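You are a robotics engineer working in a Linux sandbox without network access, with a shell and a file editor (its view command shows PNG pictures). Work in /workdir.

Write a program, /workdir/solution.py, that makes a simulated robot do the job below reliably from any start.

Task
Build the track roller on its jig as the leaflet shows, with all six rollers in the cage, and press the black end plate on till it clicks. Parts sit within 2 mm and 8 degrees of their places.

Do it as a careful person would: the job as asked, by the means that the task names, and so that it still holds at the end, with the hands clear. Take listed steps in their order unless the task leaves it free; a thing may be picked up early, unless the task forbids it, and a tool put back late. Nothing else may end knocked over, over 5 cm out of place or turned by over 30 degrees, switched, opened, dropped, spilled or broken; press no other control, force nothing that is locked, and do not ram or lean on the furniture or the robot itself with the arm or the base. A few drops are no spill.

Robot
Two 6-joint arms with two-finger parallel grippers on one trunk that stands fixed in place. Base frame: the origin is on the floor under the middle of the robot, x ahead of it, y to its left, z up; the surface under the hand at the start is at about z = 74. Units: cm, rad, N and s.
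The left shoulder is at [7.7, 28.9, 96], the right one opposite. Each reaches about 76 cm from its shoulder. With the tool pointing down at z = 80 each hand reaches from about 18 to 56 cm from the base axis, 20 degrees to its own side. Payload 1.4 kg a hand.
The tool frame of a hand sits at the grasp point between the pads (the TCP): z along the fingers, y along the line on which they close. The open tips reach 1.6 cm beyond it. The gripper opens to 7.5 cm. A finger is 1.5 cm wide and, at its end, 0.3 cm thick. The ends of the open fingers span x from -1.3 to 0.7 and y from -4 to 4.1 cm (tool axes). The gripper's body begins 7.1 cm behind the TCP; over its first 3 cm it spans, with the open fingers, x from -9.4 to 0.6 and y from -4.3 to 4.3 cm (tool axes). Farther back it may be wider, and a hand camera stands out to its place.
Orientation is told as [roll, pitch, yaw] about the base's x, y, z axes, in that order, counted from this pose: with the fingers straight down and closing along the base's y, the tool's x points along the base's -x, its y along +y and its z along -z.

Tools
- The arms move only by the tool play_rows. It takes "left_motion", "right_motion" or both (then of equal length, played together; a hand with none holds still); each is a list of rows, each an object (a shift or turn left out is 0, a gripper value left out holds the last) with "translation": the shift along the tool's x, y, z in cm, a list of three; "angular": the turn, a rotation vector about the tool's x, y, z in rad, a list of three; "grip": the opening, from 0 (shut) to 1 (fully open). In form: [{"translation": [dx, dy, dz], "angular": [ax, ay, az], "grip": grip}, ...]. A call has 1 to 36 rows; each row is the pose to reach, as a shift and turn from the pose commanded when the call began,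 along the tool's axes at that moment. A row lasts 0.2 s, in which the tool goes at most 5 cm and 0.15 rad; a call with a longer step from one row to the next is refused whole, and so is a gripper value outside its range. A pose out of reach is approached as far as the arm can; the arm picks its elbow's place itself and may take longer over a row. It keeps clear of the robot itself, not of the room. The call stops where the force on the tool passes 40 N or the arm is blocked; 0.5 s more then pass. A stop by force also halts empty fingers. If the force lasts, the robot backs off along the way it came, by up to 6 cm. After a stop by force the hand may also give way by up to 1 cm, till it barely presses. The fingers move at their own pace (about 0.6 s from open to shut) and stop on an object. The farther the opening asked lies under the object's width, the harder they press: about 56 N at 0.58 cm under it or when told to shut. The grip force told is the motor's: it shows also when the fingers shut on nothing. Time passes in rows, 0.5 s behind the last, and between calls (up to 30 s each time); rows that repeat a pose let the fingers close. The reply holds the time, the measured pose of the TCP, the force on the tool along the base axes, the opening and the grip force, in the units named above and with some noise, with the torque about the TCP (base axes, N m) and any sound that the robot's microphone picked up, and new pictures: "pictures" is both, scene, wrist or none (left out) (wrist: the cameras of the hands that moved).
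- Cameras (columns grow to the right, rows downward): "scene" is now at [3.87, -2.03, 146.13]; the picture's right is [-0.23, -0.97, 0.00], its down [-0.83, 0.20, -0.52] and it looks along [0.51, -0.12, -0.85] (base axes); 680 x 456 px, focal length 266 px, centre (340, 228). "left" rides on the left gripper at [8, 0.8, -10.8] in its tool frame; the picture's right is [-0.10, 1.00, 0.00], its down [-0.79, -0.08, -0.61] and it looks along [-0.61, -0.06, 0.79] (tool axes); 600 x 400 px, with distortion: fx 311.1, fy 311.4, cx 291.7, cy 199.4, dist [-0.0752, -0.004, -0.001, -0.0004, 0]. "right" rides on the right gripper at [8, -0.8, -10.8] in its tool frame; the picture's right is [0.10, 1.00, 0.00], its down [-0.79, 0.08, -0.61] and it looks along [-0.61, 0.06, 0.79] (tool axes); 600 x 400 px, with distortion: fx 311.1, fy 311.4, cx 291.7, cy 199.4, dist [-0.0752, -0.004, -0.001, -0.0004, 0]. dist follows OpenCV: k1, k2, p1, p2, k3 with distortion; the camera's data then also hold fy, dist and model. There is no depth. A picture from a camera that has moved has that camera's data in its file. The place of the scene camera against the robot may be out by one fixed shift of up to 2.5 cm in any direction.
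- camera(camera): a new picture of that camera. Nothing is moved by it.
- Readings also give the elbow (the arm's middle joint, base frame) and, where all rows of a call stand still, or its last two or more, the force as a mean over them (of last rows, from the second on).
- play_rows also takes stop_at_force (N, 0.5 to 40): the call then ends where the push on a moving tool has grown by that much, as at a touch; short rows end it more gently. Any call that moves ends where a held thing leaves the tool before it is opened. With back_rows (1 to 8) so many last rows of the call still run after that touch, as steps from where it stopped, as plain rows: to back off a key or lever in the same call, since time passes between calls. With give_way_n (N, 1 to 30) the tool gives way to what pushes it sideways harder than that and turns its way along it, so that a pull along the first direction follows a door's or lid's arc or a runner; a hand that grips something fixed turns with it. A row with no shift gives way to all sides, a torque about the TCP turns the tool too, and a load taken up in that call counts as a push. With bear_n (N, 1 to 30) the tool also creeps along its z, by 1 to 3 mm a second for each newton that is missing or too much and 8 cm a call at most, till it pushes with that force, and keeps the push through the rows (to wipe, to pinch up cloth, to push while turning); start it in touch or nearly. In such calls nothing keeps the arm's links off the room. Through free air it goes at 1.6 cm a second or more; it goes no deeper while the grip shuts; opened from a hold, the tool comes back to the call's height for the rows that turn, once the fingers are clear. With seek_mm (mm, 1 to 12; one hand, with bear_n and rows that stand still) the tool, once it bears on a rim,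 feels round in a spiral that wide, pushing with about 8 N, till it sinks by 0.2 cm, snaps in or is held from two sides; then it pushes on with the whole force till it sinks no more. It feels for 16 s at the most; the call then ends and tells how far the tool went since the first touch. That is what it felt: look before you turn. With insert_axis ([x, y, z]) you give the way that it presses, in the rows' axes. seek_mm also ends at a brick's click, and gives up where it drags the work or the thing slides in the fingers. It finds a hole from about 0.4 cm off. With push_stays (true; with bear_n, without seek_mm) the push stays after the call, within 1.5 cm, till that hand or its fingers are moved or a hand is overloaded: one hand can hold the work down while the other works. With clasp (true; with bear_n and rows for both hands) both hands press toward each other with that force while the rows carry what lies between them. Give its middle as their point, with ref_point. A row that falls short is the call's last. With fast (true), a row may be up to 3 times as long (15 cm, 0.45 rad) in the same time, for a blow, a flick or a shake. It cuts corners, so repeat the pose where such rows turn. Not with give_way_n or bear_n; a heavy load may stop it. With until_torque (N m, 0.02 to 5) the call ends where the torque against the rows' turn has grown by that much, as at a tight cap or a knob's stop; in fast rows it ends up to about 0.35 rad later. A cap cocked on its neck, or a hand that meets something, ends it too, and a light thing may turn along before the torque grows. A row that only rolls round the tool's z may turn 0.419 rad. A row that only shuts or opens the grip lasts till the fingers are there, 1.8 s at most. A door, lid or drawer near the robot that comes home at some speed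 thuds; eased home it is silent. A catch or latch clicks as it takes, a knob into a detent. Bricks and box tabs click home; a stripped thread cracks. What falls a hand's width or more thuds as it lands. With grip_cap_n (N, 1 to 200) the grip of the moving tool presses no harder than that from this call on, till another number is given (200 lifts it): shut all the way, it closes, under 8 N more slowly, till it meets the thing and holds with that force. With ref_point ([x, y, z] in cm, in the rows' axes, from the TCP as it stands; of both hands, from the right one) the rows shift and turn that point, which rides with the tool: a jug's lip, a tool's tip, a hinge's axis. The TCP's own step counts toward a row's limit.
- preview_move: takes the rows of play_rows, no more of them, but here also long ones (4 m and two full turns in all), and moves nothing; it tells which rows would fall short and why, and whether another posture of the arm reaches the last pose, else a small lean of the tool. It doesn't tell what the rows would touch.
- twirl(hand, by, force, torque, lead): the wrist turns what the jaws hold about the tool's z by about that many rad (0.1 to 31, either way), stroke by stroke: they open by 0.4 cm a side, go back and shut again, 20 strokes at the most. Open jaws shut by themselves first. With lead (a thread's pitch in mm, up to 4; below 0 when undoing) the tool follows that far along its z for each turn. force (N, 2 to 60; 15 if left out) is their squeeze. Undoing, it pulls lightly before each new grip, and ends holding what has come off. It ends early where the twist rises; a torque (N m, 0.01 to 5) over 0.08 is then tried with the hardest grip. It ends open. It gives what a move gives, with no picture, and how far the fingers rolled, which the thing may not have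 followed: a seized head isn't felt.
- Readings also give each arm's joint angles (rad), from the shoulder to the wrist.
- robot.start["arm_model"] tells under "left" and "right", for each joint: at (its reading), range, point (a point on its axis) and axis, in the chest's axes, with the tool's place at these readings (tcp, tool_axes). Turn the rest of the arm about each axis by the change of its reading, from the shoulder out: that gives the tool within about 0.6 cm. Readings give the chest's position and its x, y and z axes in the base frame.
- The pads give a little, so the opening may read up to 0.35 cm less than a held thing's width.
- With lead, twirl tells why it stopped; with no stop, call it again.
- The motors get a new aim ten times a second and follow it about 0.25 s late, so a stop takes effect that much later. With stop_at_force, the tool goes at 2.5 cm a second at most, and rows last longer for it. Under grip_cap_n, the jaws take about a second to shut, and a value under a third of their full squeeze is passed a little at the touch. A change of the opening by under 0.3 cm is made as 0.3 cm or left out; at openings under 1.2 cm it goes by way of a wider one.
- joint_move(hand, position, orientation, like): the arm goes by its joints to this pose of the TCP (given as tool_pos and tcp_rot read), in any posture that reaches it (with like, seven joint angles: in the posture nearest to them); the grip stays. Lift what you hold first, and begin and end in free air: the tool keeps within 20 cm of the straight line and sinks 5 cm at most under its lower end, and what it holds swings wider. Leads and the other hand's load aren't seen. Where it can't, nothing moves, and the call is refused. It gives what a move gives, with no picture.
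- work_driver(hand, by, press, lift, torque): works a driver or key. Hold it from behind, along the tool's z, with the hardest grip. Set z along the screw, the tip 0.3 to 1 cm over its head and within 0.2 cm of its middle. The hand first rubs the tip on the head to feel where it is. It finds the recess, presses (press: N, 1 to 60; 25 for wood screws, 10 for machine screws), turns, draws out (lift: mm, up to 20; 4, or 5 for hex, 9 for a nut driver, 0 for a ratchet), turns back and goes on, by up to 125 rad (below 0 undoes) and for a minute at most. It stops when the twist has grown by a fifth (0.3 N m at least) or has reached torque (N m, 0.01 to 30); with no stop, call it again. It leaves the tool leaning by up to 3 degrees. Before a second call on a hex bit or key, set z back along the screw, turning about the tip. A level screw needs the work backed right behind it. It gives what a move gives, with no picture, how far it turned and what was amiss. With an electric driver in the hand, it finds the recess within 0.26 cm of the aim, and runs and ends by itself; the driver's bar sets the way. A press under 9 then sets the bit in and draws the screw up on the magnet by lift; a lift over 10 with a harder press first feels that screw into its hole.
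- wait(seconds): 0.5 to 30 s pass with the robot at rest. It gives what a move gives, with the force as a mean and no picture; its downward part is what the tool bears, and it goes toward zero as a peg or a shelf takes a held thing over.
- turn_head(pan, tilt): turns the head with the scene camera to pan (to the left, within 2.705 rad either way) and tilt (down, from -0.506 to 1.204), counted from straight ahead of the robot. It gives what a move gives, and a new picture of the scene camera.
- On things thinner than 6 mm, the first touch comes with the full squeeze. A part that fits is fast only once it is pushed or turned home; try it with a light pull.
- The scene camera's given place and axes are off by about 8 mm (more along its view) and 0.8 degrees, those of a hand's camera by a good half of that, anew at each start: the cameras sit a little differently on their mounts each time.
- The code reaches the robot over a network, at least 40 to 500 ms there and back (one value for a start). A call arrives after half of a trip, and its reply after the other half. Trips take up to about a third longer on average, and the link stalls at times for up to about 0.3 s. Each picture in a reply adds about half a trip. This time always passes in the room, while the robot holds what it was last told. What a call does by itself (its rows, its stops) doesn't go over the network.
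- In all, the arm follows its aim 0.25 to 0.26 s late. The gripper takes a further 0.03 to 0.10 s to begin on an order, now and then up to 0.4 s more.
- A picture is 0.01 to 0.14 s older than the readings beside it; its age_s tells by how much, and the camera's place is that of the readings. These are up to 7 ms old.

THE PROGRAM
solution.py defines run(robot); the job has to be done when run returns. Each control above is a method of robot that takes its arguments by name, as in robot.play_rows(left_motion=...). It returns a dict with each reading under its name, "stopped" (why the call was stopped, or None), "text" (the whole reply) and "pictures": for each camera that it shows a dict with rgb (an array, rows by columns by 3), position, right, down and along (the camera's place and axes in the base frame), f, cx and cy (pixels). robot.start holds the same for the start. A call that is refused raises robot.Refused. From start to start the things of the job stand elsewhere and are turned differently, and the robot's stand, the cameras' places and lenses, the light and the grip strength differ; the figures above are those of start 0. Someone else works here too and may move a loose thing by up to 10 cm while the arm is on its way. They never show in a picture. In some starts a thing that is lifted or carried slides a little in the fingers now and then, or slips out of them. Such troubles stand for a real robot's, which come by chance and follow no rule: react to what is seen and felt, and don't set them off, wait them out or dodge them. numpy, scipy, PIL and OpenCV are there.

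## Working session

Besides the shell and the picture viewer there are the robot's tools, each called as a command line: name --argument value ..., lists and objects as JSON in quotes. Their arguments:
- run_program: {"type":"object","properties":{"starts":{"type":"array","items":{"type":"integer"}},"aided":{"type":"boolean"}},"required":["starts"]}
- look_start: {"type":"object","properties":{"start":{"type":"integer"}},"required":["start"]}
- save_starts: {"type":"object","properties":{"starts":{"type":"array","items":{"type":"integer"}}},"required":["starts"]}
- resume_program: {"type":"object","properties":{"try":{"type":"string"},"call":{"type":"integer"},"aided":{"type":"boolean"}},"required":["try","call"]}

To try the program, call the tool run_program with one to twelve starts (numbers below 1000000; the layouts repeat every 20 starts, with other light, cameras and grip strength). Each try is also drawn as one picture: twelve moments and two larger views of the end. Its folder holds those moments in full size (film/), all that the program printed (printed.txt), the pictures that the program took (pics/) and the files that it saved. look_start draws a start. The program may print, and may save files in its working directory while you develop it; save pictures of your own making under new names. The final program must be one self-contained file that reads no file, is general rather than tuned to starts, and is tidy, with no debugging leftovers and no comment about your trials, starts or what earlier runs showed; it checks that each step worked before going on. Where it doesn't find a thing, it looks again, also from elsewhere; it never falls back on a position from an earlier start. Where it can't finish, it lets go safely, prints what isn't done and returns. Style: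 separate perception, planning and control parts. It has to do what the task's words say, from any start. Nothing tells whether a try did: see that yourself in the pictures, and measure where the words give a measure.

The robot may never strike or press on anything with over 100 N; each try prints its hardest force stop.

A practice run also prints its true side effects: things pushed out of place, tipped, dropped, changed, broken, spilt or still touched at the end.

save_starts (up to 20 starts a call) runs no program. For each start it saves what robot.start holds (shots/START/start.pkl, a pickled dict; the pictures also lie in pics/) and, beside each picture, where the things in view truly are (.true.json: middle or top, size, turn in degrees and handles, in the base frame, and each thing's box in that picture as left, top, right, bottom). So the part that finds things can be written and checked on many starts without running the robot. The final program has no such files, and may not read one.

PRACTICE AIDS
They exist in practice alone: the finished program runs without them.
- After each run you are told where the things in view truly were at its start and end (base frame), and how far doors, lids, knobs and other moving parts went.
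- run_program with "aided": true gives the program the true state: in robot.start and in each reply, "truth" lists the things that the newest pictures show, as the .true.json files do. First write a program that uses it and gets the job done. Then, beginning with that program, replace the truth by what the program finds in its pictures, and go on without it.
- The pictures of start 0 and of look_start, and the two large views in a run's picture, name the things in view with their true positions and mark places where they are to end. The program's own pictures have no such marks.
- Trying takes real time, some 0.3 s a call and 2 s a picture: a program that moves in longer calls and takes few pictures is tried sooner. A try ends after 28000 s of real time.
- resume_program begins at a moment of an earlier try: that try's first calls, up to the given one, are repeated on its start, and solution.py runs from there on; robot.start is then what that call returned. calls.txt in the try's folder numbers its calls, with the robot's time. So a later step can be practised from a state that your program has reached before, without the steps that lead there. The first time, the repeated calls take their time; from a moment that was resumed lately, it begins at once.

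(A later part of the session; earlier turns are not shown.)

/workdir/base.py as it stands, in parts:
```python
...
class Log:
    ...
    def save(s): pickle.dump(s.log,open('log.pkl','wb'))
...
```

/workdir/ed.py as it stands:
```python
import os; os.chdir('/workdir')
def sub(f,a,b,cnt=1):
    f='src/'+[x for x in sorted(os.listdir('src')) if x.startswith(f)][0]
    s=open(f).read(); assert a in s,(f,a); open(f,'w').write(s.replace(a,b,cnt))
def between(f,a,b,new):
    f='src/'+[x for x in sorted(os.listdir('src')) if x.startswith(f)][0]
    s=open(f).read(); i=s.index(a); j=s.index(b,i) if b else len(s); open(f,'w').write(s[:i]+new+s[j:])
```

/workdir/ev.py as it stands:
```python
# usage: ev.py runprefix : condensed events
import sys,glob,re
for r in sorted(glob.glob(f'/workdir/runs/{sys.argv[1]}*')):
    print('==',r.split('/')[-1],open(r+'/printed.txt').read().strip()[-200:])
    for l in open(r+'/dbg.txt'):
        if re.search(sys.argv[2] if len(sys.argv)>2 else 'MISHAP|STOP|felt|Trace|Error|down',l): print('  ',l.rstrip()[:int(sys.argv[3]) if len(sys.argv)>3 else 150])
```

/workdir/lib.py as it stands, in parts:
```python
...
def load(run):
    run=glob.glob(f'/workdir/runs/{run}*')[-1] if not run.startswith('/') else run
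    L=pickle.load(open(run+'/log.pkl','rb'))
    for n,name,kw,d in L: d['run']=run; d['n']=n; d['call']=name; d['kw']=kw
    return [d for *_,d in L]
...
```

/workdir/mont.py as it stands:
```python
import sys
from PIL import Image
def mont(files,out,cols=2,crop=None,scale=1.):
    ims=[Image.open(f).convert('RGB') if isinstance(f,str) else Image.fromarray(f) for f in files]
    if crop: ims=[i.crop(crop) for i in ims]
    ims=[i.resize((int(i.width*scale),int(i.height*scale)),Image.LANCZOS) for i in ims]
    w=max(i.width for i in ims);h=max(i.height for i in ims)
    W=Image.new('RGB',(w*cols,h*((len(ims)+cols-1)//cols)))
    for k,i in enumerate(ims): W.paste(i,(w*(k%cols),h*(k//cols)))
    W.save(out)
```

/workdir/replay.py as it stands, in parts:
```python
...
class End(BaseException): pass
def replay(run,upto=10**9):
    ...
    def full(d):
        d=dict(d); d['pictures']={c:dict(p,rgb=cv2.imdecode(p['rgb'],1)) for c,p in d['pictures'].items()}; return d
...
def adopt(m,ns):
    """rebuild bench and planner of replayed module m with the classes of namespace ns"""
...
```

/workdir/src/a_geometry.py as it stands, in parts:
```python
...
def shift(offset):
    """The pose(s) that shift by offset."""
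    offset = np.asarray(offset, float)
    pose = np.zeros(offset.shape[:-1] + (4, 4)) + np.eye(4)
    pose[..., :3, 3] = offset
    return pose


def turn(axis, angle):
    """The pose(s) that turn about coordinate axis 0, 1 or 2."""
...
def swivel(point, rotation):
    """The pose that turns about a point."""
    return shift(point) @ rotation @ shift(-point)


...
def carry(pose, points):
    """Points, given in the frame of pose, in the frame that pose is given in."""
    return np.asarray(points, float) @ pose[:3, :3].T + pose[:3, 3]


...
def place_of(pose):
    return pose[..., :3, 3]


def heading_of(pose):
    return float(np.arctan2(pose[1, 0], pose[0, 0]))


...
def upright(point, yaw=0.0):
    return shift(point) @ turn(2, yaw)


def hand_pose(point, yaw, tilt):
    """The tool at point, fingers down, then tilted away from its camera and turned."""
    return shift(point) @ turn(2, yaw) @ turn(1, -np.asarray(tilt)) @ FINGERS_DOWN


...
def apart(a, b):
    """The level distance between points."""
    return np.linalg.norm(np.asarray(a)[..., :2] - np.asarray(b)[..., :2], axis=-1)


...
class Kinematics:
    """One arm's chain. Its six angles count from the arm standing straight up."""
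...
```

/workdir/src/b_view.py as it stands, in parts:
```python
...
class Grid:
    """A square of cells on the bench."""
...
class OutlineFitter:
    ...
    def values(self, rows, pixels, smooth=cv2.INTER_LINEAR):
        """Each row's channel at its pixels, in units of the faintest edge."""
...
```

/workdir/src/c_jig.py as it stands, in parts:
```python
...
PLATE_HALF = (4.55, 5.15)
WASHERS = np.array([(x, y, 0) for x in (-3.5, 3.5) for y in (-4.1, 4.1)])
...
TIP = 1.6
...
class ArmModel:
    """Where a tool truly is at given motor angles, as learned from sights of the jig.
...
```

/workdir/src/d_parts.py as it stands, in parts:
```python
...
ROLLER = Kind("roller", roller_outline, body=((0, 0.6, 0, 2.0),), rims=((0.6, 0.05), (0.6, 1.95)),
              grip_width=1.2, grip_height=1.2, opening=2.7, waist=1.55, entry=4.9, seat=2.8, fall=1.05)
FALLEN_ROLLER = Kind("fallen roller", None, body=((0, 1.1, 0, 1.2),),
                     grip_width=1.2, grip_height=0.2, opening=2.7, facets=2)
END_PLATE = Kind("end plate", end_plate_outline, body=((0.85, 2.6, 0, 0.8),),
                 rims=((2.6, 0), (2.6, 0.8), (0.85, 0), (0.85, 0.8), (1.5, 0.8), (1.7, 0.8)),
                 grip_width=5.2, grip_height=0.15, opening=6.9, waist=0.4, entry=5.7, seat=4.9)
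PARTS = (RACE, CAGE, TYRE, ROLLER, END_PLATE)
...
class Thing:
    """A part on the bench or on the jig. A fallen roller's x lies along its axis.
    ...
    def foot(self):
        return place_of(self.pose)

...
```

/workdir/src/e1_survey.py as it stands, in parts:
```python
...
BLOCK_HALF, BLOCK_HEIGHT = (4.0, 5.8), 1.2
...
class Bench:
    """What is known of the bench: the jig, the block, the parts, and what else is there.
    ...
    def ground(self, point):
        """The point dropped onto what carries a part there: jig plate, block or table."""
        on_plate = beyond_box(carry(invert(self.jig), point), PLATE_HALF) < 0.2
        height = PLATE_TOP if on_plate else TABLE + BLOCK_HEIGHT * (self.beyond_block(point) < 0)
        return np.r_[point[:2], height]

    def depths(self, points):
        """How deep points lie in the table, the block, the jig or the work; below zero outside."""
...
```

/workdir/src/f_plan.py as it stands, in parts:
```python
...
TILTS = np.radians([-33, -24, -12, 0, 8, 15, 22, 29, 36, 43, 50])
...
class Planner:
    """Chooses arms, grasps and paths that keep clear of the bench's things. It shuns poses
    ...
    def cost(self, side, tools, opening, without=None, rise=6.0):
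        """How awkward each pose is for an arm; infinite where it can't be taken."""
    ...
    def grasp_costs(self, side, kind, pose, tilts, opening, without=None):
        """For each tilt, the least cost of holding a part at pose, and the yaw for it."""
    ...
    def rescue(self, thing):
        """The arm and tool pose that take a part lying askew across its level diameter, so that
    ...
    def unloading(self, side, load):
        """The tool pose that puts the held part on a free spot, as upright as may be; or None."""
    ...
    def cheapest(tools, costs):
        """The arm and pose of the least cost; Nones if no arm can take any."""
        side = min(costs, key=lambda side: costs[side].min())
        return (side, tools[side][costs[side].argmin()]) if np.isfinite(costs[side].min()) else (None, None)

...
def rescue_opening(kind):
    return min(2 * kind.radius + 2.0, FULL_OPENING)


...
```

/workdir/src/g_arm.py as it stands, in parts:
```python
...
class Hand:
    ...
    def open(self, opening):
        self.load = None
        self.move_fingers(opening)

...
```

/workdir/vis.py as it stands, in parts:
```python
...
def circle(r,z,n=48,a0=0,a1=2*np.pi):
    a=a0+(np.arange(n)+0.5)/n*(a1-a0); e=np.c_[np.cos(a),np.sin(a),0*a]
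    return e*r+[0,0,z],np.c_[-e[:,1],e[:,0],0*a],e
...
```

run_program --starts '[316,317,318,319,300,305,314,315]' --aided true

```text
start 316: the program ran to its end; ended at 1263 s after 474 calls; force stops 0; side effects: none; picture: runs/030_start316/film.png
truly, at the start (base frame, cm): flanged inner race middle [50.9, -16.1, 75.8], turned 130.0 degrees; brass cage middle [34.2, 15.1, 74.9], turned 10.0 degrees; steel tyre middle [43.9, 13.0, 75.2], turned 124.0 degrees; bearing roller middle [53.3, -27.4, 75.0], turned -141.0 degrees; bearing roller middle [47.6, -2.0, 75.0], turned -66.0 degrees; bearing roller middle [51.9, -7.9, 75.0], turned -13.0 degrees; bearing roller middle [44.0, -21.6, 75.0], turned -65.0 degrees; bearing roller middle [29.0, -6.7, 75.0], turned -69.0 degrees; bearing roller middle [26.8, -10.6, 75.0], turned 87.0 degrees; black end plate middle [52.3, 4.1, 74.4], turned 165.0 degrees; green steel type middle [39.9, -30.3, 77.0], turned -90.0 degrees; purple steel type middle [44.7, -30.3, 77.0], turned -90.0 degrees; roller block middle [37.3, -15.0, 74.6], turned -90.0 degrees; red steel type middle [39.9, -34.7, 77.0], turned 0.0 degrees; type block middle [42.3, -32.5, 75.1], turned -90.0 degrees; white steel type middle [44.7, -34.7, 77.0], turned -180.0 degrees
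truly, at the end (base frame, cm): flanged inner race middle [38.8, -1.5, 77.8], turned -120.0 degrees; steel tyre middle [38.7, -1.5, 77.7], turned 54.0 degrees; black end plate middle [38.8, -1.5, 79.3], turned 135.0 degrees; red hose plug middle [33.4, 46.9, 74.7], turned -180.0 degrees; green hose plug middle [28.9, 33.9, 74.7], turned -180.0 degrees; red steel type middle [39.9, -34.7, 77.0], turned 0.0 degrees; blue steel type middle [39.9, -61.3, 77.0], turned 0.0 degrees; yellow hose plug middle [42.4, 44.9, 74.7], turned -180.0 degrees; blue hose plug middle [37.9, 31.4, 74.7], turned -180.0 degrees; green steel type middle [39.9, -30.3, 77.0], turned -90.0 degrees; orange steel type middle [39.9, -65.7, 77.0], turned -90.0 degrees; white steel type middle [44.7, -34.7, 77.0], turned -180.0 degrees; yellow steel type middle [44.7, -61.3, 77.0], turned -90.0 degrees; type block middle [42.3, -32.5, 75.1], turned -90.0 degrees; type block middle [42.3, -63.5, 75.1], turned -90.0 degrees; purple steel type middle [44.7, -30.3, 77.0], turned -90.0 degrees
The track roller is built.

start 317: the program ran to its end; ended at 1175 s after 443 calls; force stops 0; side effects: none; picture: runs/030_start317/film.png
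truly, at the start (base frame, cm): flanged inner race middle [45.9, 18.7, 75.8], turned -10.0 degrees; brass cage middle [40.5, -13.8, 74.9], turned -120.0 degrees; steel tyre middle [57.4, 10.8, 75.2], turned -57.0 degrees; bearing roller middle [33.2, -9.8, 75.0], turned 89.0 degrees; bearing roller middle [45.7, -20.5, 75.0], turned -162.0 degrees; bearing roller middle [53.6, -13.4, 75.0], turned -125.0 degrees; bearing roller middle [37.0, 11.1, 75.0], turned 168.0 degrees; bearing roller middle [33.9, 3.9, 75.0], turned 67.0 degrees; bearing roller middle [33.7, -0.9, 75.0], turned -76.0 degrees; black end plate middle [28.7, 7.0, 74.4], turned -75.0 degrees; blue hose plug middle [18.8, 27.8, 74.7], turned -135.0 degrees; roller block middle [51.1, -5.4, 74.6], turned -45.0 degrees; leaflet middle [61.1, 30.6, 87.3], turned -41.0 degrees; green steel type middle [63.8, -14.4, 77.0], turned -45.0 degrees
truly, at the end (base frame, cm): flanged inner race middle [42.6, 5.2, 77.8], turned -60.0 degrees; steel tyre middle [42.6, 5.2, 77.7], turned -67.0 degrees; black end plate middle [42.6, 5.2, 79.3], turned -84.0 degrees; hose chart middle [27.0, 65.9, 87.3], turned -45.0 degrees; blue hose plug middle [18.8, 27.8, 74.7], turned -135.0 degrees
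The track roller is built.

start 318: the program ran to its end; ended at 1334 s after 505 calls; force stops 0; side effects: none; picture: runs/030_start318/film.png
truly, at the start (base frame, cm): flanged inner race middle [29.3, 15.2, 75.8], turned -143.0 degrees; brass cage middle [47.6, -13.2, 74.9], turned -177.0 degrees; steel tyre middle [53.3, 7.5, 75.2], turned -68.0 degrees; bearing roller middle [31.9, 1.8, 75.0], turned 25.0 degrees; bearing roller middle [24.3, -16.5, 75.0], turned 168.0 degrees; bearing roller middle [31.4, -13.1, 75.0], turned 141.0 degrees; bearing roller middle [48.6, -3.0, 75.0], turned -90.0 degrees; bearing roller middle [31.2, -28.0, 75.0], turned 69.0 degrees; bearing roller middle [30.7, -6.4, 75.0], turned 14.0 degrees; black end plate middle [53.3, -21.4, 74.4], turned 168.0 degrees; blue hose plug middle [37.9, 26.4, 74.7], turned -180.0 degrees; roller block middle [37.3, -20.0, 74.6], turned -90.0 degrees; green hose plug middle [28.9, 28.9, 74.7], turned -180.0 degrees; green steel type middle [39.9, -35.3, 77.0], turned -90.0 degrees; purple steel type middle [44.7, -35.3, 77.0], turned -90.0 degrees; red steel type middle [39.9, -39.7, 77.0], turned 0.0 degrees
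truly, at the end (base frame, cm): flanged inner race middle [38.8, -6.5, 77.8], turned 132.0 degrees; brass cage middle [38.8, -6.5, 77.4], turned -151.0 degrees; steel tyre middle [38.8, -6.5, 77.7], turned -89.0 degrees; bearing roller middle [40.2, -5.7, 77.8], turned 117.0 degrees; bearing roller middle [37.3, -7.3, 77.8], turned -48.0 degrees; bearing roller middle [40.2, -7.3, 77.8], turned 30.0 degrees; bearing roller middle [38.8, -4.8, 77.8], turned 10.0 degrees; black end plate middle [38.8, -6.5, 79.3], turned 97.0 degrees; red hose plug middle [33.4, 41.9, 74.7], turned -180.0 degrees; green hose plug middle [28.9, 28.9, 74.7], turned -180.0 degrees; red steel type middle [39.9, -39.7, 77.0], turned 0.0 degrees; green steel type middle [39.9, -35.3, 77.0], turned -90.0 degrees; yellow hose plug middle [42.4, 39.9, 74.7], turned -180.0 degrees; white steel type middle [44.7, -39.7, 77.0], turned -180.0 degrees; blue steel type middle [39.9, -66.3, 77.0], turned 0.0 degrees; type block middle [42.3, -37.5, 75.1], turned -90.0 degrees
The track roller is built.

start 319: the program ran to its end; ended at 1327 s after 480 calls; force stops 0; side effects: none; picture: runs/030_start319/film.png
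truly, at the start (base frame, cm): flanged inner race middle [45.8, 3.8, 75.8], turned 175.0 degrees; brass cage middle [38.8, 26.2, 74.9], turned 38.0 degrees; steel tyre middle [47.0, 15.5, 75.2], turned -109.0 degrees; bearing roller middle [34.8, -24.8, 75.0], turned -79.0 degrees; bearing roller middle [30.4, -22.8, 75.0], turned 147.0 degrees; bearing roller middle [36.6, 1.2, 75.8], turned 172.0 degrees; bearing roller middle [42.1, 9.2, 75.0], turned -37.0 degrees; bearing roller middle [27.7, 3.6, 75.0], turned 37.0 degrees; bearing roller middle [23.7, -0.7, 75.0], turned -164.0 degrees; black end plate middle [44.2, -8.7, 74.4], turned -18.0 degrees; roller block middle [32.3, -15.0, 74.6], turned -90.0 degrees; red hose plug middle [28.4, 46.9, 74.7], turned -180.0 degrees; green steel type middle [34.9, -30.3, 77.0], turned -90.0 degrees; purple steel type middle [39.7, -30.3, 77.0], turned -90.0 degrees; yellow hose plug middle [37.4, 44.9, 74.7], turned -180.0 degrees; green hose plug middle [23.9, 33.9, 74.7], turned -180.0 degrees
truly, at the end (base frame, cm): flanged inner race middle [33.8, -1.5, 77.8], turned 165.0 degrees; brass cage middle [33.8, -1.4, 77.4], turned 90.0 degrees; steel tyre middle [33.9, -1.5, 77.7], turned -109.0 degrees; bearing roller middle [35.3, -0.6, 77.8], turned 81.0 degrees; bearing roller middle [32.4, -0.6, 77.8], turned -46.0 degrees; bearing roller middle [32.3, -2.3, 77.8], turned -80.0 degrees; bearing roller middle [33.8, -3.2, 77.8], turned -162.0 degrees; black end plate middle [33.8, -1.5, 79.3], turned 2.0 degrees; red hose plug middle [28.4, 46.9, 74.7], turned -180.0 degrees; red steel type middle [34.9, -34.7, 77.0], turned 0.0 degrees; green hose plug middle [23.9, 33.9, 74.7], turned -180.0 degrees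; blue steel type middle [34.9, -61.3, 77.0], turned 0.0 degrees; green steel type middle [34.9, -30.3, 77.0], turned -90.0 degrees; yellow hose plug middle [37.4, 44.9, 74.7], turned -180.0 degrees; white steel type middle [39.7, -34.7, 77.0], turned -180.0 degrees; orange steel type middle [34.9, -65.7, 77.0], turned -90.0 degrees
The track roller is built.

start 300: the program ran to its end; ended at 1131 s after 452 calls; force stops 0; side effects: none; picture: runs/030_start300/film.png
truly, at the start (base frame, cm): flanged inner race middle [52.4, 16.5, 75.8], turned -125.0 degrees; brass cage middle [50.9, -0.3, 74.9], turned -179.0 degrees; steel tyre middle [56.6, -10.3, 75.2], turned 2.0 degrees; bearing roller middle [33.3, -2.2, 75.0], turned -107.0 degrees; bearing roller middle [56.3, 5.4, 75.0], turned 36.0 degrees; bearing roller middle [41.4, 8.9, 75.0], turned -5.0 degrees; bearing roller middle [60.7, -29.3, 75.0], turned 150.0 degrees; bearing roller middle [26.9, -22.4, 75.0], turned -19.0 degrees; bearing roller middle [35.5, -10.6, 75.0], turned -127.0 degrees; black end plate middle [54.2, -20.5, 74.4], turned 48.0 degrees; roller block middle [42.3, -20.0, 74.6], turned -90.0 degrees; green steel type middle [44.9, -35.3, 77.0], turned -90.0 degrees; purple steel type middle [49.7, -35.3, 77.0], turned -90.0 degrees; red steel type middle [44.9, -39.7, 77.0], turned 0.0 degrees; type block middle [47.3, -37.5, 75.1], turned -90.0 degrees; white steel type middle [49.7, -39.7, 77.0], turned -180.0 degrees
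truly, at the end (base frame, cm): flanged inner race middle [43.8, -6.5, 77.8], turned -156.0 degrees; brass cage middle [43.8, -6.4, 77.4], turned 151.0 degrees; steel tyre middle [43.9, -6.4, 77.7], turned 22.0 degrees; bearing roller middle [43.8, -8.1, 77.8], turned 44.0 degrees; bearing roller middle [42.4, -7.3, 77.8], turned 25.0 degrees; bearing roller middle [42.4, -5.6, 77.8], turned -16.0 degrees; bearing roller middle [43.8, -4.7, 77.8], turned 9.0 degrees; bearing roller middle [45.3, -7.4, 77.8], turned 74.0 degrees; black end plate middle [43.8, -6.5, 79.3], turned 78.0 degrees; red hose plug middle [38.4, 41.9, 74.7], turned -180.0 degrees; red steel type middle [44.9, -39.7, 77.0], turned 0.0 degrees; green hose plug middle [33.9, 28.9, 74.7], turned -180.0 degrees; green steel type middle [44.9, -35.3, 77.0], turned -90.0 degrees; type block middle [47.3, -37.5, 75.1], turned -90.0 degrees; white steel type middle [49.7, -39.7, 77.0], turned -180.0 degrees; blue steel type middle [44.9, -66.3, 77.0], turned 0.0 degrees
The track roller is built.

start 305: the program ran to its end; ended at 4620 s after 1501 calls; force stops 0; side effects: none; picture: runs/030_start305/film.png
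truly, at the start (base frame, cm): flanged inner race middle [29.8, 15.5, 75.8], turned 60.0 degrees; brass cage middle [51.2, 12.9, 74.9], turned 57.0 degrees; steel tyre middle [39.9, 27.2, 75.2], turned -58.0 degrees; bearing roller middle [26.6, -2.7, 75.0], turned 120.0 degrees; bearing roller middle [26.1, 7.1, 75.0], turned -175.0 degrees; bearing roller middle [59.1, -4.8, 75.0], turned 134.0 degrees; bearing roller middle [57.8, -10.6, 75.0], turned -77.0 degrees; bearing roller middle [50.5, -4.7, 75.0], turned -139.0 degrees; bearing roller middle [41.1, 17.6, 75.0], turned 157.0 degrees; black end plate middle [51.0, 2.3, 74.4], turned 7.0 degrees; green hose plug middle [33.9, 38.9, 74.7], turned -180.0 degrees; blue hose plug middle [42.9, 36.4, 74.7], turned -180.0 degrees; roller block middle [42.3, -10.0, 74.6], turned -90.0 degrees; red hose plug middle [38.4, 51.9, 74.7], turned -180.0 degrees; yellow hose plug middle [47.4, 49.9, 74.7], turned -180.0 degrees; green steel type middle [44.9, -25.3, 77.0], turned -90.0 degrees
truly, at the end (base frame, cm): flanged inner race middle [43.8, 3.5, 77.8], turned 119.0 degrees; steel tyre middle [43.7, 3.5, 77.7], turned 174.0 degrees; black end plate middle [51.0, 2.2, 74.4], turned 8.0 degrees; green hose plug middle [33.9, 38.9, 74.7], turned -180.0 degrees; red hose plug middle [38.4, 51.9, 74.7], turned -180.0 degrees; blue steel type middle [44.9, -56.3, 77.0], turned 0.0 degrees; orange steel type middle [44.9, -60.7, 77.0], turned -90.0 degrees; blue hose plug middle [42.9, 36.4, 74.7], turned -180.0 degrees; type block middle [47.3, -58.5, 75.1], turned -90.0 degrees; yellow steel type middle [49.7, -56.3, 77.0], turned -90.0 degrees; red steel type middle [44.9, -29.7, 77.0], turned 0.0 degrees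; yellow hose plug middle [47.4, 49.9, 74.7], turned -180.0 degrees; green steel type middle [44.9, -25.3, 77.0], turned -90.0 degrees; white steel type middle [49.7, -29.7, 77.0], turned -180.0 degrees; brass wedge middle [55.8, -48.0, 77.2], turned -90.0 degrees; type block middle [47.3, -27.5, 75.1], turned -90.0 degrees
Not done: no roller is to be found; not fitted: 1 x roller, 1 x end plate.

start 314: the program ran to its end; ended at 1685 s after 535 calls; force stops 0; side effects: none; picture: runs/030_start314/film.png
truly, at the start (base frame, cm): flanged inner race middle [37.8, 1.2, 75.8], turned 70.0 degrees; brass cage middle [49.0, 23.3, 74.9], turned -5.0 degrees; steel tyre middle [62.4, 4.3, 75.2], turned -165.0 degrees; bearing roller middle [32.3, -5.1, 75.0], turned 101.0 degrees; bearing roller middle [36.7, -12.1, 75.0], turned 63.0 degrees; bearing roller middle [46.2, -19.1, 75.0], turned 104.0 degrees; bearing roller middle [48.9, -3.7, 74.6], turned 179.0 degrees; bearing roller middle [55.8, 6.9, 75.0], turned -15.0 degrees; bearing roller middle [54.0, 15.8, 75.0], turned 26.0 degrees; black end plate middle [63.3, -7.1, 74.4], turned -46.0 degrees; roller block middle [47.3, -10.0, 74.6], turned -90.0 degrees; green steel type middle [49.9, -25.3, 77.0], turned -90.0 degrees; red steel type middle [49.9, -29.7, 77.0], turned 0.0 degrees; purple steel type middle [54.7, -25.3, 77.0], turned -90.0 degrees; type block middle [52.3, -27.5, 75.1], turned -90.0 degrees; green hose plug middle [38.9, 38.9, 74.7], turned -180.0 degrees
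truly, at the end (base frame, cm): flanged inner race middle [48.8, 3.5, 77.8], turned 79.0 degrees; steel tyre middle [48.7, 3.5, 77.7], turned -167.0 degrees; black end plate middle [48.8, 3.5, 79.3], turned -37.0 degrees; green hose plug middle [38.9, 38.9, 74.7], turned -180.0 degrees; red hose plug middle [43.4, 51.9, 74.7], turned -180.0 degrees; blue hose plug middle [47.9, 36.4, 74.7], turned -180.0 degrees; blue steel type middle [49.9, -56.3, 77.0], turned 0.0 degrees; orange steel type middle [49.9, -60.7, 77.0], turned -90.0 degrees; yellow hose plug middle [52.4, 49.9, 74.7], turned -180.0 degrees; red steel type middle [49.9, -29.7, 77.0], turned 0.0 degrees; type block middle [52.3, -58.5, 75.1], turned -90.0 degrees; yellow steel type middle [54.7, -56.3, 77.0], turned -90.0 degrees
The track roller is built.

start 315: the program ran to its end; ended at 1537 s after 541 calls; force stops 0; side effects: none; picture: runs/030_start315/film.png
truly, at the start (base frame, cm): flanged inner race middle [31.8, 4.1, 75.8], turned -149.0 degrees; brass cage middle [30.9, 35.7, 74.9], turned 47.0 degrees; steel tyre middle [46.5, 24.4, 75.2], turned 59.0 degrees; bearing roller middle [56.3, -3.5, 75.0], turned -5.0 degrees; bearing roller middle [32.6, -11.4, 75.0], turned -136.0 degrees; bearing roller middle [38.0, 1.7, 75.0], turned 34.0 degrees; bearing roller middle [51.6, 17.5, 75.0], turned 53.0 degrees; bearing roller middle [34.4, 11.1, 75.0], turned 114.0 degrees; bearing roller middle [55.2, 2.8, 75.0], turned -111.0 degrees; black end plate middle [54.4, 10.6, 74.4], turned -43.0 degrees; roller block middle [42.3, -5.0, 74.6], turned -90.0 degrees; blue hose plug middle [42.9, 41.4, 74.7], turned -180.0 degrees; green hose plug middle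 [33.9, 43.9, 74.7], turned -180.0 degrees; green steel type middle [44.9, -20.3, 77.0], turned -90.0 degrees; red steel type middle [44.9, -24.7, 77.0], turned 0.0 degrees; purple steel type middle [49.7, -20.3, 77.0], turned -90.0 degrees
truly, at the end (base frame, cm): flanged inner race middle [43.8, 8.5, 77.8], turned -129.0 degrees; steel tyre middle [43.8, 8.4, 77.7], turned 40.0 degrees; black end plate middle [43.8, 8.5, 79.3], turned -53.0 degrees; green hose plug middle [33.9, 43.9, 74.7], turned -180.0 degrees; red hose plug middle [38.4, 56.9, 74.7], turned -180.0 degrees; blue steel type middle [44.9, -51.3, 77.0], turned 0.0 degrees; blue hose plug middle [42.9, 41.4, 74.7], turned -180.0 degrees; orange steel type middle [44.9, -55.7, 77.0], turned -90.0 degrees; yellow hose plug middle [47.4, 54.9, 74.7], turned -180.0 degrees; type block middle [47.3, -53.5, 75.1], turned -90.0 degrees; yellow steel type middle [49.7, -51.3, 77.0], turned -90.0 degrees; red steel type middle [44.9, -24.7, 77.0], turned 0.0 degrees
The track roller is built.
```

```bash
cd /workdir; python ev.py 030 'MISHAP|STOP|felt|Trace|Error|RESCUE' 130 | head -70; grep -n -E "TAKE|MISHAP|rummage|caught|RESCUE" runs/030*305/dbg.txt | cut -d: -f2- | cut -c1-120 | head -60
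```

```text
== 030_start300 The track roller is built.
   351   felt -7.71 [-1.4 -0.7 4.1]
== 030_start305 Not done: no roller is to be found; not fitted: 1 x roller, 1 x end plate.
   112 STOPPED stopped in row 5 (left hand): the held thing left the tool; the commanded pose is now the measured one
   112 MISHAP the cage left the fingers
   182 STOPPED stopped in row 9 (left hand): the held thing left the tool; the commanded pose is now the measured one
   182 MISHAP the tyre left the fingers
   282 STOPPED stopped in row 32 (right hand): the held thing left the tool; the commanded pose is now the measured one
   282 MISHAP the roller left the fingers
   308 MISHAP the fallen roller is out of reach
   314 MISHAP the fallen roller is out of reach
   419   felt -6.20 [-1.3 0.9 4.2]
   492 MISHAP the fallen roller is out of reach
   498 MISHAP the fallen roller is out of reach
   536 MISHAP the fallen roller is out of reach
   542 MISHAP the fallen roller is out of reach
   742 MISHAP the fallen roller is out of reach
   747 MISHAP the fallen roller is out of reach
   972 RESCUE roller left shut 0.00 [0.8 -0.0 -0.6]
   974 MISHAP the fingers missed the fallen roller
   1028 RESCUE roller left shut 0.00 [-1.3 -0.8 2.2]
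   1030 MISHAP the fingers missed the fallen roller
   1086 RESCUE roller right shut 0.00 [-1.1 3.8 3.5]
   1088 MISHAP the fingers missed the fallen roller
   1215 MISHAP the fallen roller is out of reach
== 030_start314 The track roller is built.
   76 MISHAP the fallen roller is no longer there
   216   felt -7.44 [-1.5 0.9 4.1]
   363 STOPPED stopped in row 5 (left hand): the held thing left the tool; the commanded pose is now the measured one
   363 MISHAP the roller left the fingers
== 030_start315 The track roller is built.
   414   felt -5.27 [0.1 1.8 4.3]
== 030_start316 The track roller is built.
== 030_start317 The track roller is built.
   296   felt 1.77 [-1.3 0.8 5.0]
== 030_start318 The track roller is built.
   225 STOPPED stopped in row 14 (right hand): the held thing left the tool; the commanded pose is now the measured one
   225 MISHAP the roller left the fingers
   287   felt -7.28 [0.1 1.7 4.1]
== 030_start319 The track roller is built.
70 TAKE inner race [30.6 16.7 74.0] left 1.10 [330.0 8.0] [30.0 8.0]
101 TAKE cage [52.1 13.9 74.0] left 1.30 [-1.5 15.0] [329.7 15.0]
112 MISHAP the cage left the fingers
133 rummage cage 0.31 [6.2 9.9 1.1] 8.25
138 TAKE cage [51.0 14.4 74.0] left 1.30 [58.4 8.0] [29.7 8.0]
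169 TAKE tyre [40.9 28.4 74.0] left 1.00 [340.0 8.0] [30.0 8.0]
182 MISHAP the tyre left the fingers
204 rummage tyre 0.40 [-2.4 19.8 1.2] 0.83
208 TAKE tyre [42.2 24.4 74.0] left 1.00 [40.0 8.0] [260.0 8.0]
233 TAKE roller [42.0 18.8 74.0] left 2.50 [70.0 0.0] [220.0 0.0]
259   caught 0.00 67.06
271 TAKE roller [51.2 -3.7 74.0] right 5.50 [280.0 -12.0] [150.0 -12.0]
282 MISHAP the roller left the fingers
303 rummage roller 0.16 [0.6 -8.7 0.7] 80.32
308 MISHAP the fallen roller is out of reach
314 MISHAP the fallen roller is out of reach
319 TAKE roller [59.9 -3.9 74.0] right 8.10 [30.0 29.0] [90.0 29.0]
341   caught 0.00 67.53
356 TAKE roller [27.3 -1.5 74.0] left 3.10 [0.0 0.0] [80.0 0.0]
381   caught 0.00 66.69
392 TAKE roller [58.4 -9.6 74.0] right 6.00 [260.0 -33.0] [160.0 -33.0]
422   caught 0.00 68.14
433 TAKE roller [26.9 8.4 74.0] left 5.40 [290.0 8.0] [30.0 8.0]
458   caught 0.00 66.71
492 MISHAP the fallen roller is out of reach
498 MISHAP the fallen roller is out of reach
536 MISHAP the fallen roller is out of reach
542 MISHAP the fallen roller is out of reach
742 MISHAP the fallen roller is out of reach
747 MISHAP the fallen roller is out of reach
944 rummage roller 0.12 [6.8 -0.9 1.2] 49.74
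964 rummage roller 0.11 [6.7 -0.8 1.4] 43.95
972 RESCUE roller left shut 0.00 [0.8 -0.0 -0.6]
974 MISHAP the fingers missed the fallen roller
995 rummage roller 0.12 [7.2 -0.9 1.0] 48.41
1016 rummage roller 0.11 [7.1 -0.9 1.1] 46.77
1028 RESCUE roller left shut 0.00 [-1.3 -0.8 2.2]
1030 MISHAP the fingers missed the fallen roller
1053 rummage roller 0.11 [6.8 -1.1 1.1] 38.27
1075 rummage roller 0.11 [6.8 -1.5 1.0] 42.22
1086 RESCUE roller right shut 0.00 [-1.1 3.8 3.5]
1088 MISHAP the fingers missed the fallen roller
1111 rummage roller 0.10 [6.9 -1.2 1.0] 50.21
1132 rummage roller 0.12 [6.6 -1.4 1.1] 51.45
1132 rummage roller 0.09 [6.8 -0.6 0.7] 74.88
1152 rummage roller 0.13 [7.2 -1.0 1.0] 43.25
1152 rummage roller 0.08 [6.3 -1.0 1.1] 84.49
1174 rummage roller 0.15 [6.8 -1.5 1.0] 54.23
1174 rummage roller 0.09 [6.8 -1.9 1.1] 58.21
1197 rummage roller 0.14 [6.9 -1.6 1.1] 53.81
1215 MISHAP the fallen roller is out of reach
1420 rummage roller 0.10 [6.4 -1.4 1.2] 51.33
1441 rummage roller 0.14 [6.9 -1.6 1.2] 54.43
1441 rummage roller 0.08 [7.0 -1.0 0.8] 64.71
1461 rummage roller 0.13 [6.8 -1.5 1.0] 52.59
1461 rummage roller 0.07 [-1.6 -0.8 5.8] 6.06
1478 rummage roller 0.08 [-1.9 -1.1 5.5] 34.09
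1478 rummage roller 0.07 [6.7 -0.3 0.7] 76.43
1499 rummage roller 0.14 [6.8 -1.5 1.2] 45.17
```

```bash
cd /workdir; awk '$1>=271 && $1<=316' runs/030*305/dbg.txt | grep -v " jig " | cut -c1-150; cat t48.py t49.py | head -30; python t49.py 030*305 282 308; python t48.py 030*305 278 308 314
```

```text
271 TAKE roller [51.2 -3.7 74.0] right 5.50 [280.0 -12.0] [150.0 -12.0]
275 locate roller 0.49 1.00 [-1.0 -1.3 -0.0]
275   off [6.1 0.0 8.1]
277 locate roller 0.51 1.00 [0.2 0.7 -0.0]
277   off [-0.9 0.5 -2.0]
279   shut 1.05 [0.8 0.8 2.0]
280 load 0.54 0.52 [-0.2 0.3 -0.0 -0.0 0.0 -0.0] 0.25
282 STOPPED stopped in row 32 (right hand): the held thing left the tool; the commanded pose is now the measured one
282 MISHAP the roller left the fingers
287 recognise roller [42.5 -1.7 74.0] 1.00 []
291 turned 0.78 0.77 -0.40
299 turned 0.90 0.65 0.28
303 turned 0.78 0.38 0.01
303 rummage roller 0.16 [0.6 -8.7 0.7] 80.32
308 recognise roller [45.2 -4.1 74.0] 1.00 [[0.93 [0.0 -0.1 0.0]]]
308 MISHAP the fallen roller is out of reach
314 recognise roller [45.0 -4.1 74.0] 1.00 [[0.98 [-0.2 0.1 0.0]]]
314 MISHAP the fallen roller is out of reach
# usage: t48.py run n... : whole pictures
from lib import *
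L=load(sys.argv[1]); ims=[]
for n in sys.argv[2:]:
    d=[d for d in L if d['n']<=int(n) and d['pictures']][-1]; ims.append(label(pic(d)['rgb'].copy(),d['n']))
mont(ims,'a.png',2)
from lib import *
L=load(sys.argv[1])
for n in sys.argv[2:]:
    d=[d for d in L if d['n']<=int(n) and d['pictures']][-1]; T=truth(d)
    r=[t for t in T if t['name']=='flanged inner race'][0]; c=np.array(r['centre'])
    print(d['n'],[(t['name'][-6:],np.round(np.array(t['centre'])-c*[1,1,0],2).tolist(),t['tilt'],t['yaw']) for t in T if apart(t['centre'],c)<3.2 and 'jig' not in t['name']])
280 [('r race', [0.0, 0.0, 77.8], 0, 120.0), ('s cage', [0.0, 0.0, 77.4], 0, 30.0), ('l tyre', [0.0, 0.0, 77.7], 0, 176.0), ('roller', [-1.4, -0.8, 77.8], 0, -55.0)]
308 [('r race', [0.0, 0.0, 77.8], 0, 120.0), ('s cage', [0.0, 0.0, 77.4], 0, 30.0), ('l tyre', [0.0, 0.0, 77.7], 0, 176.0), ('roller', [-1.4, -0.8, 77.8], 0, -55.0)]
```

View /workdir/a.png

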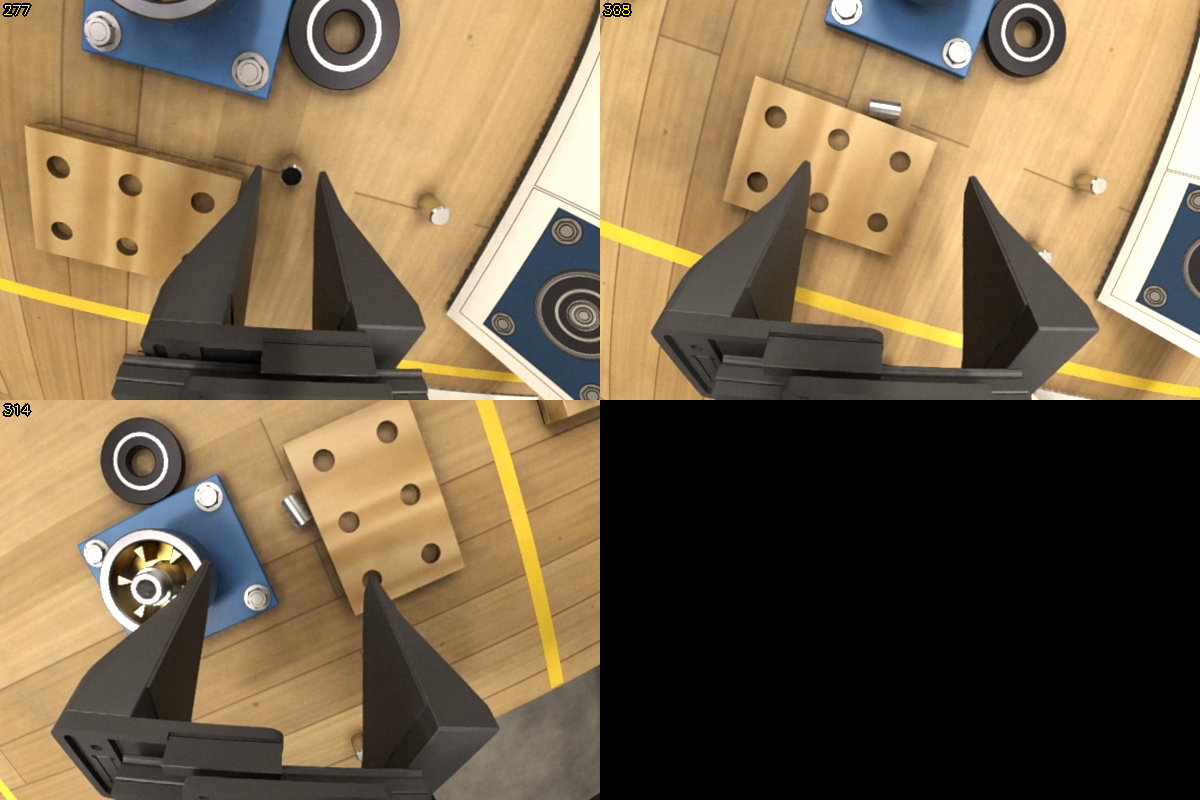

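```bash
cd /workdir; cat replay.py; nproc; free -g | head -2
```

```text
# replay(run, upto) -> namespace of that run's solution.py, with its Job at call upto
import glob,pickle,cv2,sys,types,os,numpy as np
class End(BaseException): pass
def replay(run,upto=10**9):
    run=glob.glob(f'/workdir/runs/{run}*')[-1]; L=[d for *_,d in pickle.load(open(run+'/log.pkl','rb'))]
    def full(d):
        d=dict(d); d['pictures']={c:dict(p,rgb=cv2.imdecode(p['rgb'],1)) for c,p in d['pictures'].items()}; return d
    class R:
        start=full(L[0]); n=0; Refused=Exception
        def __getattr__(s,name):
            def f(**k):
                s.n+=1
                if s.n>upto or s.n>=len(L): raise End()
                return full(L[s.n])
            return f
    m=types.ModuleType('sol'); sys.modules['sol']=m; exec(compile(open(run+'/solution.py').read(),'sol','exec'),m.__dict__)
    m.dbg=lambda *a,**k:None; init=m.Job.__init__
    def keep(s,r): m.job=s; init(s,r)
    m.Job.__init__=keep
    try: m.job_run(R())
    except End: pass
    return m
def adopt(m,ns):
    """rebuild bench and planner of replayed module m with the classes of namespace ns"""
    K={k.name:k for k in ns['PARTS']+(ns['FALLEN_ROLLER'],)}; T=lambda t:ns['Thing'](K[t.kind.name],t.pose,t.score,t.sure)
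    B=ns['Bench'].__new__(ns['Bench']); B.__dict__.update(m.job.bench.__dict__); B.loose=[T(t) for t in B.loose]; B.built=[T(t) for t in B.built]; B.refuted=[(T(t),e) for t,e in B.refuted]
    M={}
    for s,h in m.job.mover.hands.items():
        M[s]=ns['ArmModel'].__new__(ns['ArmModel']); M[s].__dict__.update(h.model.__dict__); q=np.array([x[0] for x in M[s].sights]); M[s].origin=(M[s].tool(q)-M[s].kin.tool(q))[:,:3,3].mean(0)
    return B,ns['Planner'](B,M)
2
               total        used        free      shared  buff/cache   available
Mem:               3           0           3           0           0           3
```

```bash
cd /workdir; cat > t59.py <<'EOF'
from lib import *
import lib,replay
m=replay.replay('030*305',309)
B,P=replay.adopt(m,vars(lib))
pickle.dump(dict(b={k:v for k,v in B.__dict__.items() if k not in('loose','built','refuted','lost','grid')},loose=[(t.kind.name,t.pose,t.score,t.sure) for t in B.loose],built=[(t.kind.name,t.pose) for t in B.built],
  models={s:(M.bare_mount,M.errors,M.origin) for s,M in P.models.items()}),open('st305.pkl','wb'))
print([(t.kind.name,t.foot.round(1),round(t.score,2),t.sure) for t in B.loose], B.axis, B.block, B.lost and B.lost.pose)
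EOF
time python t59.py
cat >> lib.py <<'EOF'
KINDS={k.name:k for k in PARTS+(FALLEN_ROLLER,)}
def state(name='st305.pkl',run='030*305'):
    s=pickle.load(open('/workdir/'+name,'rb')); B=Bench.__new__(Bench); B.__dict__.update(s['b']); B.grid=Grid((44,0),48,0.2); B.lost=None; B.refuted=[]
    B.loose=[Thing(KINDS[k],*r) for k,*r in s['loose']]; B.built=[Thing(KINDS[k],p,sure=True) for k,p in s['built']]
    st=pickle.load(open('/workdir/shots/0/start.pkl','rb')); M={}
    for side,(mt,e,o) in s['models'].items():
        M[side]=ArmModel(Kinematics(st,side),mt); M[side].errors=e; M[side].origin=o
    return B,Planner(B,M)
EOF
ls shots | head -3
```

```text
[('roller', array([26.8,  8.4, 74. ]), 0.89, False), ('roller', array([ 47.8, -30.2,  74. ]), 0.75, False), ('roller', array([ 52.8, -30.4,  74. ]), 0.71, False), ('roller', array([ 47.8, -25.8,  74. ]), 0.69, False), ('roller', array([ 51.2, -29.2,  74. ]), 0.66, False), ('roller', array([55.8, 46.6, 74. ]), 0.61, False), ('roller', array([54.2, 40.2, 74. ]), 0.57, False), ('roller', array([ 52.6, -25.6,  74. ]), 0.5, False), ('roller', array([43.4, 44.8, 74. ]), 0.49, False), ('roller', array([43.2, 43. , 74. ]), 0.46, False), ('roller', array([54., 48., 74.]), 0.45, False), ('roller', array([54. , 45.2, 74. ]), 0.43, False), ('roller', array([52.4,  3. , 74. ]), 0.4, False), ('roller', array([ 21., -34.,  74.]), 0.4, False), ('roller', array([21.6, 20. , 74. ]), 0.4, False), ('roller', array([21.6, 18. , 74. ]), 0.38, False), ('roller', array([34.4, 38.4, 74. ]), 0.37, False), ('roller', array([21.6, 21.6, 74. ]), 0.37, False), ('roller', array([21.6, 24.2, 74. ]), 0.36, False), ('roller', array([ 21. , -29.6,  74. ]), 0.36, False), ('roller', array([21.6, 15.4, 74. ]), 0.33, False), ('roller', array([56., 41., 74.]),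 0.32, False), ('roller', array([ 21. , -36.6,  74. ]), 0.32, False), ('roller', array([ 21., -31.,  74.]), 0.32, False), ('roller', array([21.6, 26.6, 74. ]), 0.31, False), ('roller', array([ 41.8, -33.2,  74. ]), 0.31, False), ('roller', array([ 77. , -38.4,  74. ]), 0.31, False), ('end plate', array([56.4, 34.6, 74. ]), 0.66, False), ('roller', array([64.2, -0.8, 74. ]), 0.64, False), ('roller', array([53.4,  2.6, 74. ]), 0.56, False), ('roller', array([53.6,  4.4, 74. ]), 0.56, False), ('roller', array([64. ,  4.4, 74. ]), 0.53, False), ('roller', array([64.2,  0.9, 74. ]), 0.66, False), ('roller', array([63.2, 13.9, 74. ]), 0.42, False), ('roller', array([24.8, 38.2, 74. ]), 0.8, False), ('roller', array([24.8, 22.2, 74. ]), 0.73, False), ('roller', array([24.8, 25.4, 74. ]), 0.44, False), ('roller', array([24.8, 27. , 74. ]), 0.43, False), ('roller', array([24.8, 32.2, 74. ]), 0.38, False), ('roller', array([24.8, 35.4, 74. ]), 0.36, False), ('roller', array([53.8, 32.8, 74. ]), 0.33, False), ('roller', array([50.4,  5.7, 74. ]), 0.38, False), ('roller', array([59.8, -3.8, 74. ]), 1.0, False), ('roller', array([58.4, -9.6, 74. ]), 1.0, False), ('roller', array([51.8,  4.8, 74. ]), 0.73, False), ('roller', array([52.2,  1.2, 74. ]), 0.7, False), ('roller', array([27.5, -1.5, 74. ]), 1.0, False), ('roller', array([50.9,  0.9, 74. ]), 0.36, False), ('end plate', array([51.5,  3.1, 74. ]), 1.0, False), ('roller', array([52.2,  3.9, 74. ]), 0.55, False)] [44.63  4.62 74.  ] [[ 0.    1.    0.   43.43]
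 [-1.    0.    0.   -8.78]
 [ 0.    0.    1.   74.  ]
 [ 0.    0.    0.    1.  ]] None
0
1
10
real	1m6.568s
user	1m20.908s
sys	0m1.978s
```

```bash
cd /workdir; python - <<'EOF'
from ed import *
between('f','    def rescue(','    def unloading(','''    def rescue(self, thing):
        """The arm and tool pose that take a part lying askew across its level diameter, so that
        a tilt of the hand will set it up. A roller may have to be pinched lengthwise instead, or
        with the edges of the fingers."""
        kind, axis = thing.kind, thing.pose[:3, 2]
        slides = (0, -0.35, 0.35) if kind is ROLLER else (0,)
        yaws, tilts, bites, slides = (values.ravel() for values in np.meshgrid(
            heading_of(thing.pose) + np.radians(np.arange(0, 360, 10)), np.radians(np.arange(-35, 56, 5)),
            (-0.2, 0, 0.2, 0.4, 0.7), slides))
        axes = axis @ hand_pose(0 * Z, yaws, tilts)[:, :3, :3]
        across, lengthwise = np.abs(axes[:, 1]) < 0.12, (np.abs(axes[:, 1]) > 0.9) & (kind is ROLLER)
        lengthwise &= np.abs(np.sin(yaws - heading_of(thing.pose))) > 0.99
        upright_tilts = np.arctan2(-axes[:, 0], -axes[:, 2])
        dislike = (np.select([across, lengthwise], [3 * (upright_tilts - 0.1) ** 2 + 20 * np.abs(axes[:, 1]), 12], np.inf)
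                   + np.interp(bites, (-0.2, 0.2, 0.7), (30 if kind is ROLLER else np.inf, 3, 0)) + 8 * np.abs(slides))
        grips = carry(thing.pose, np.outer(np.where(lengthwise, kind.height / 2, kind.waist), Z))
        tools = hand_pose(grips, yaws, tilts) @ shift(np.outer(bites - TIP, Z) + np.outer(slides, X))
        tools, dislike = tools[np.isfinite(dislike)], dislike[np.isfinite(dislike)]
        costs = {side: dislike + self.cost(side, tools, rescue_opening(kind), thing) for side in self.models}
        return self.cheapest(dict.fromkeys(costs, tools), costs)

''')
EOF
cat > t60.py <<'EOF'
from lib import *
B,P=state()
base=[t for t in B.loose if t.kind is END_PLATE and t.score>0.9]
def lying(pose): return pose@shift([-1.0,0,0.6])@turn(1,np.pi/2)
def sample(seed):
    rng=np.random.default_rng(seed)
    while 1:
        p=B.axis+np.r_[rng.uniform((-9,-19),(9,9)),0]; a=rng.uniform(0,6.3)
        g=B.ground(p)
        if g[2]>75 : continue
        pose=upright(g,a); pts=lambda pose:carry(lying(pose),ROLLER.skin)+0.02*Z
        def hit(pose): return B.depths(pts(pose)).max()>0.0 or min(apart(pts(pose),t.foot).min() for t in base)<2.6
        if hit(pose): continue
        for k in range(120):   # roll till it meets something
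            nxt=pose@shift(0.05*Y)
            if B.ground(place_of(nxt))[2]<place_of(nxt)[2]-0.1: nxt=None;break
            if hit(nxt):
                if rng.random()<0.6:  # swings round the contact
                    end=min((-1,1),key=lambda e:-B.depths(carry(nxt,np.array([[e,0.6,0.6]]))).max())
                    for j in range(rng.integers(5,40)):
                        n2=pose@swivel(np.array([end,0.6,0]),turn(2,-end*0.03))
                        if hit(n2): break
                        pose=n2
                return pose
            pose=nxt
def job(seed):
    pose=sample(seed); t=Thing(FALLEN_ROLLER,pose,sure=True); B.loose=base+[t]; B.failures=[]
    take=min(P.grasp_costs(s,FALLEN_ROLLER,pose,TILTS,2.7,t)[0].min() for s in P.models)
    if np.isfinite(take): return pose,'take'
    B.loose=base
    for flip in (0,np.pi):
        side,tool=P.rescue(Thing(ROLLER,lying(pose@turn(2,flip))))
        if side: return pose,('length' if abs(tool[:3,1]@pose[:3,0])>0.5 else 'across%d'%flip)
    return pose,'none'
def plot(R):
    im=np.full((900,700,3),255,np.uint8); px=lambda p:np.rint((np.asarray(p)[...,:2]-B.axis[:2])*[28,-28]+[350,270]).astype(np.int32)
    box=lambda pose,h:px(carry(pose,np.array([[1,1,0],[1,-1,0],[-1,-1,0],[-1,1,0]])*np.r_[h,0]))
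    cv2.polylines(im,[box(B.jig,PLATE_HALF),box(B.block,BLOCK_HALF)],True,(0,0,0))
    for c,r in [(B.axis,2.95)]+[(w,0.85) for w in carry(B.jig,WASHERS)]+[(t.foot,2.6) for t in base]: cv2.circle(im,tuple(px(c).tolist()),int(r*28),(0,0,0))
    for pose,k in R: cv2.polylines(im,[box(pose,(1,0.6))],True,{'take':(0,200,0),'length':(0,0,255),'none':(255,0,0),'shove':(255,0,255)}.get(k,(0,200,200)),2 if k=='none' else 1)
    Image.fromarray(im).save('a.png')
if __name__=='__main__':
    from multiprocessing import Pool
    import collections
    with Pool() as p: R=p.map(job,range(120))
    print(collections.Counter(k for _,k in R)); plot(R)
EOF
time python t60.py
```

```text
Counter({'length': 61, 'none': 27, 'across0': 17, 'across3': 9, 'take': 6})
real	0m41.136s
user	1m12.072s
sys	0m3.697s
```

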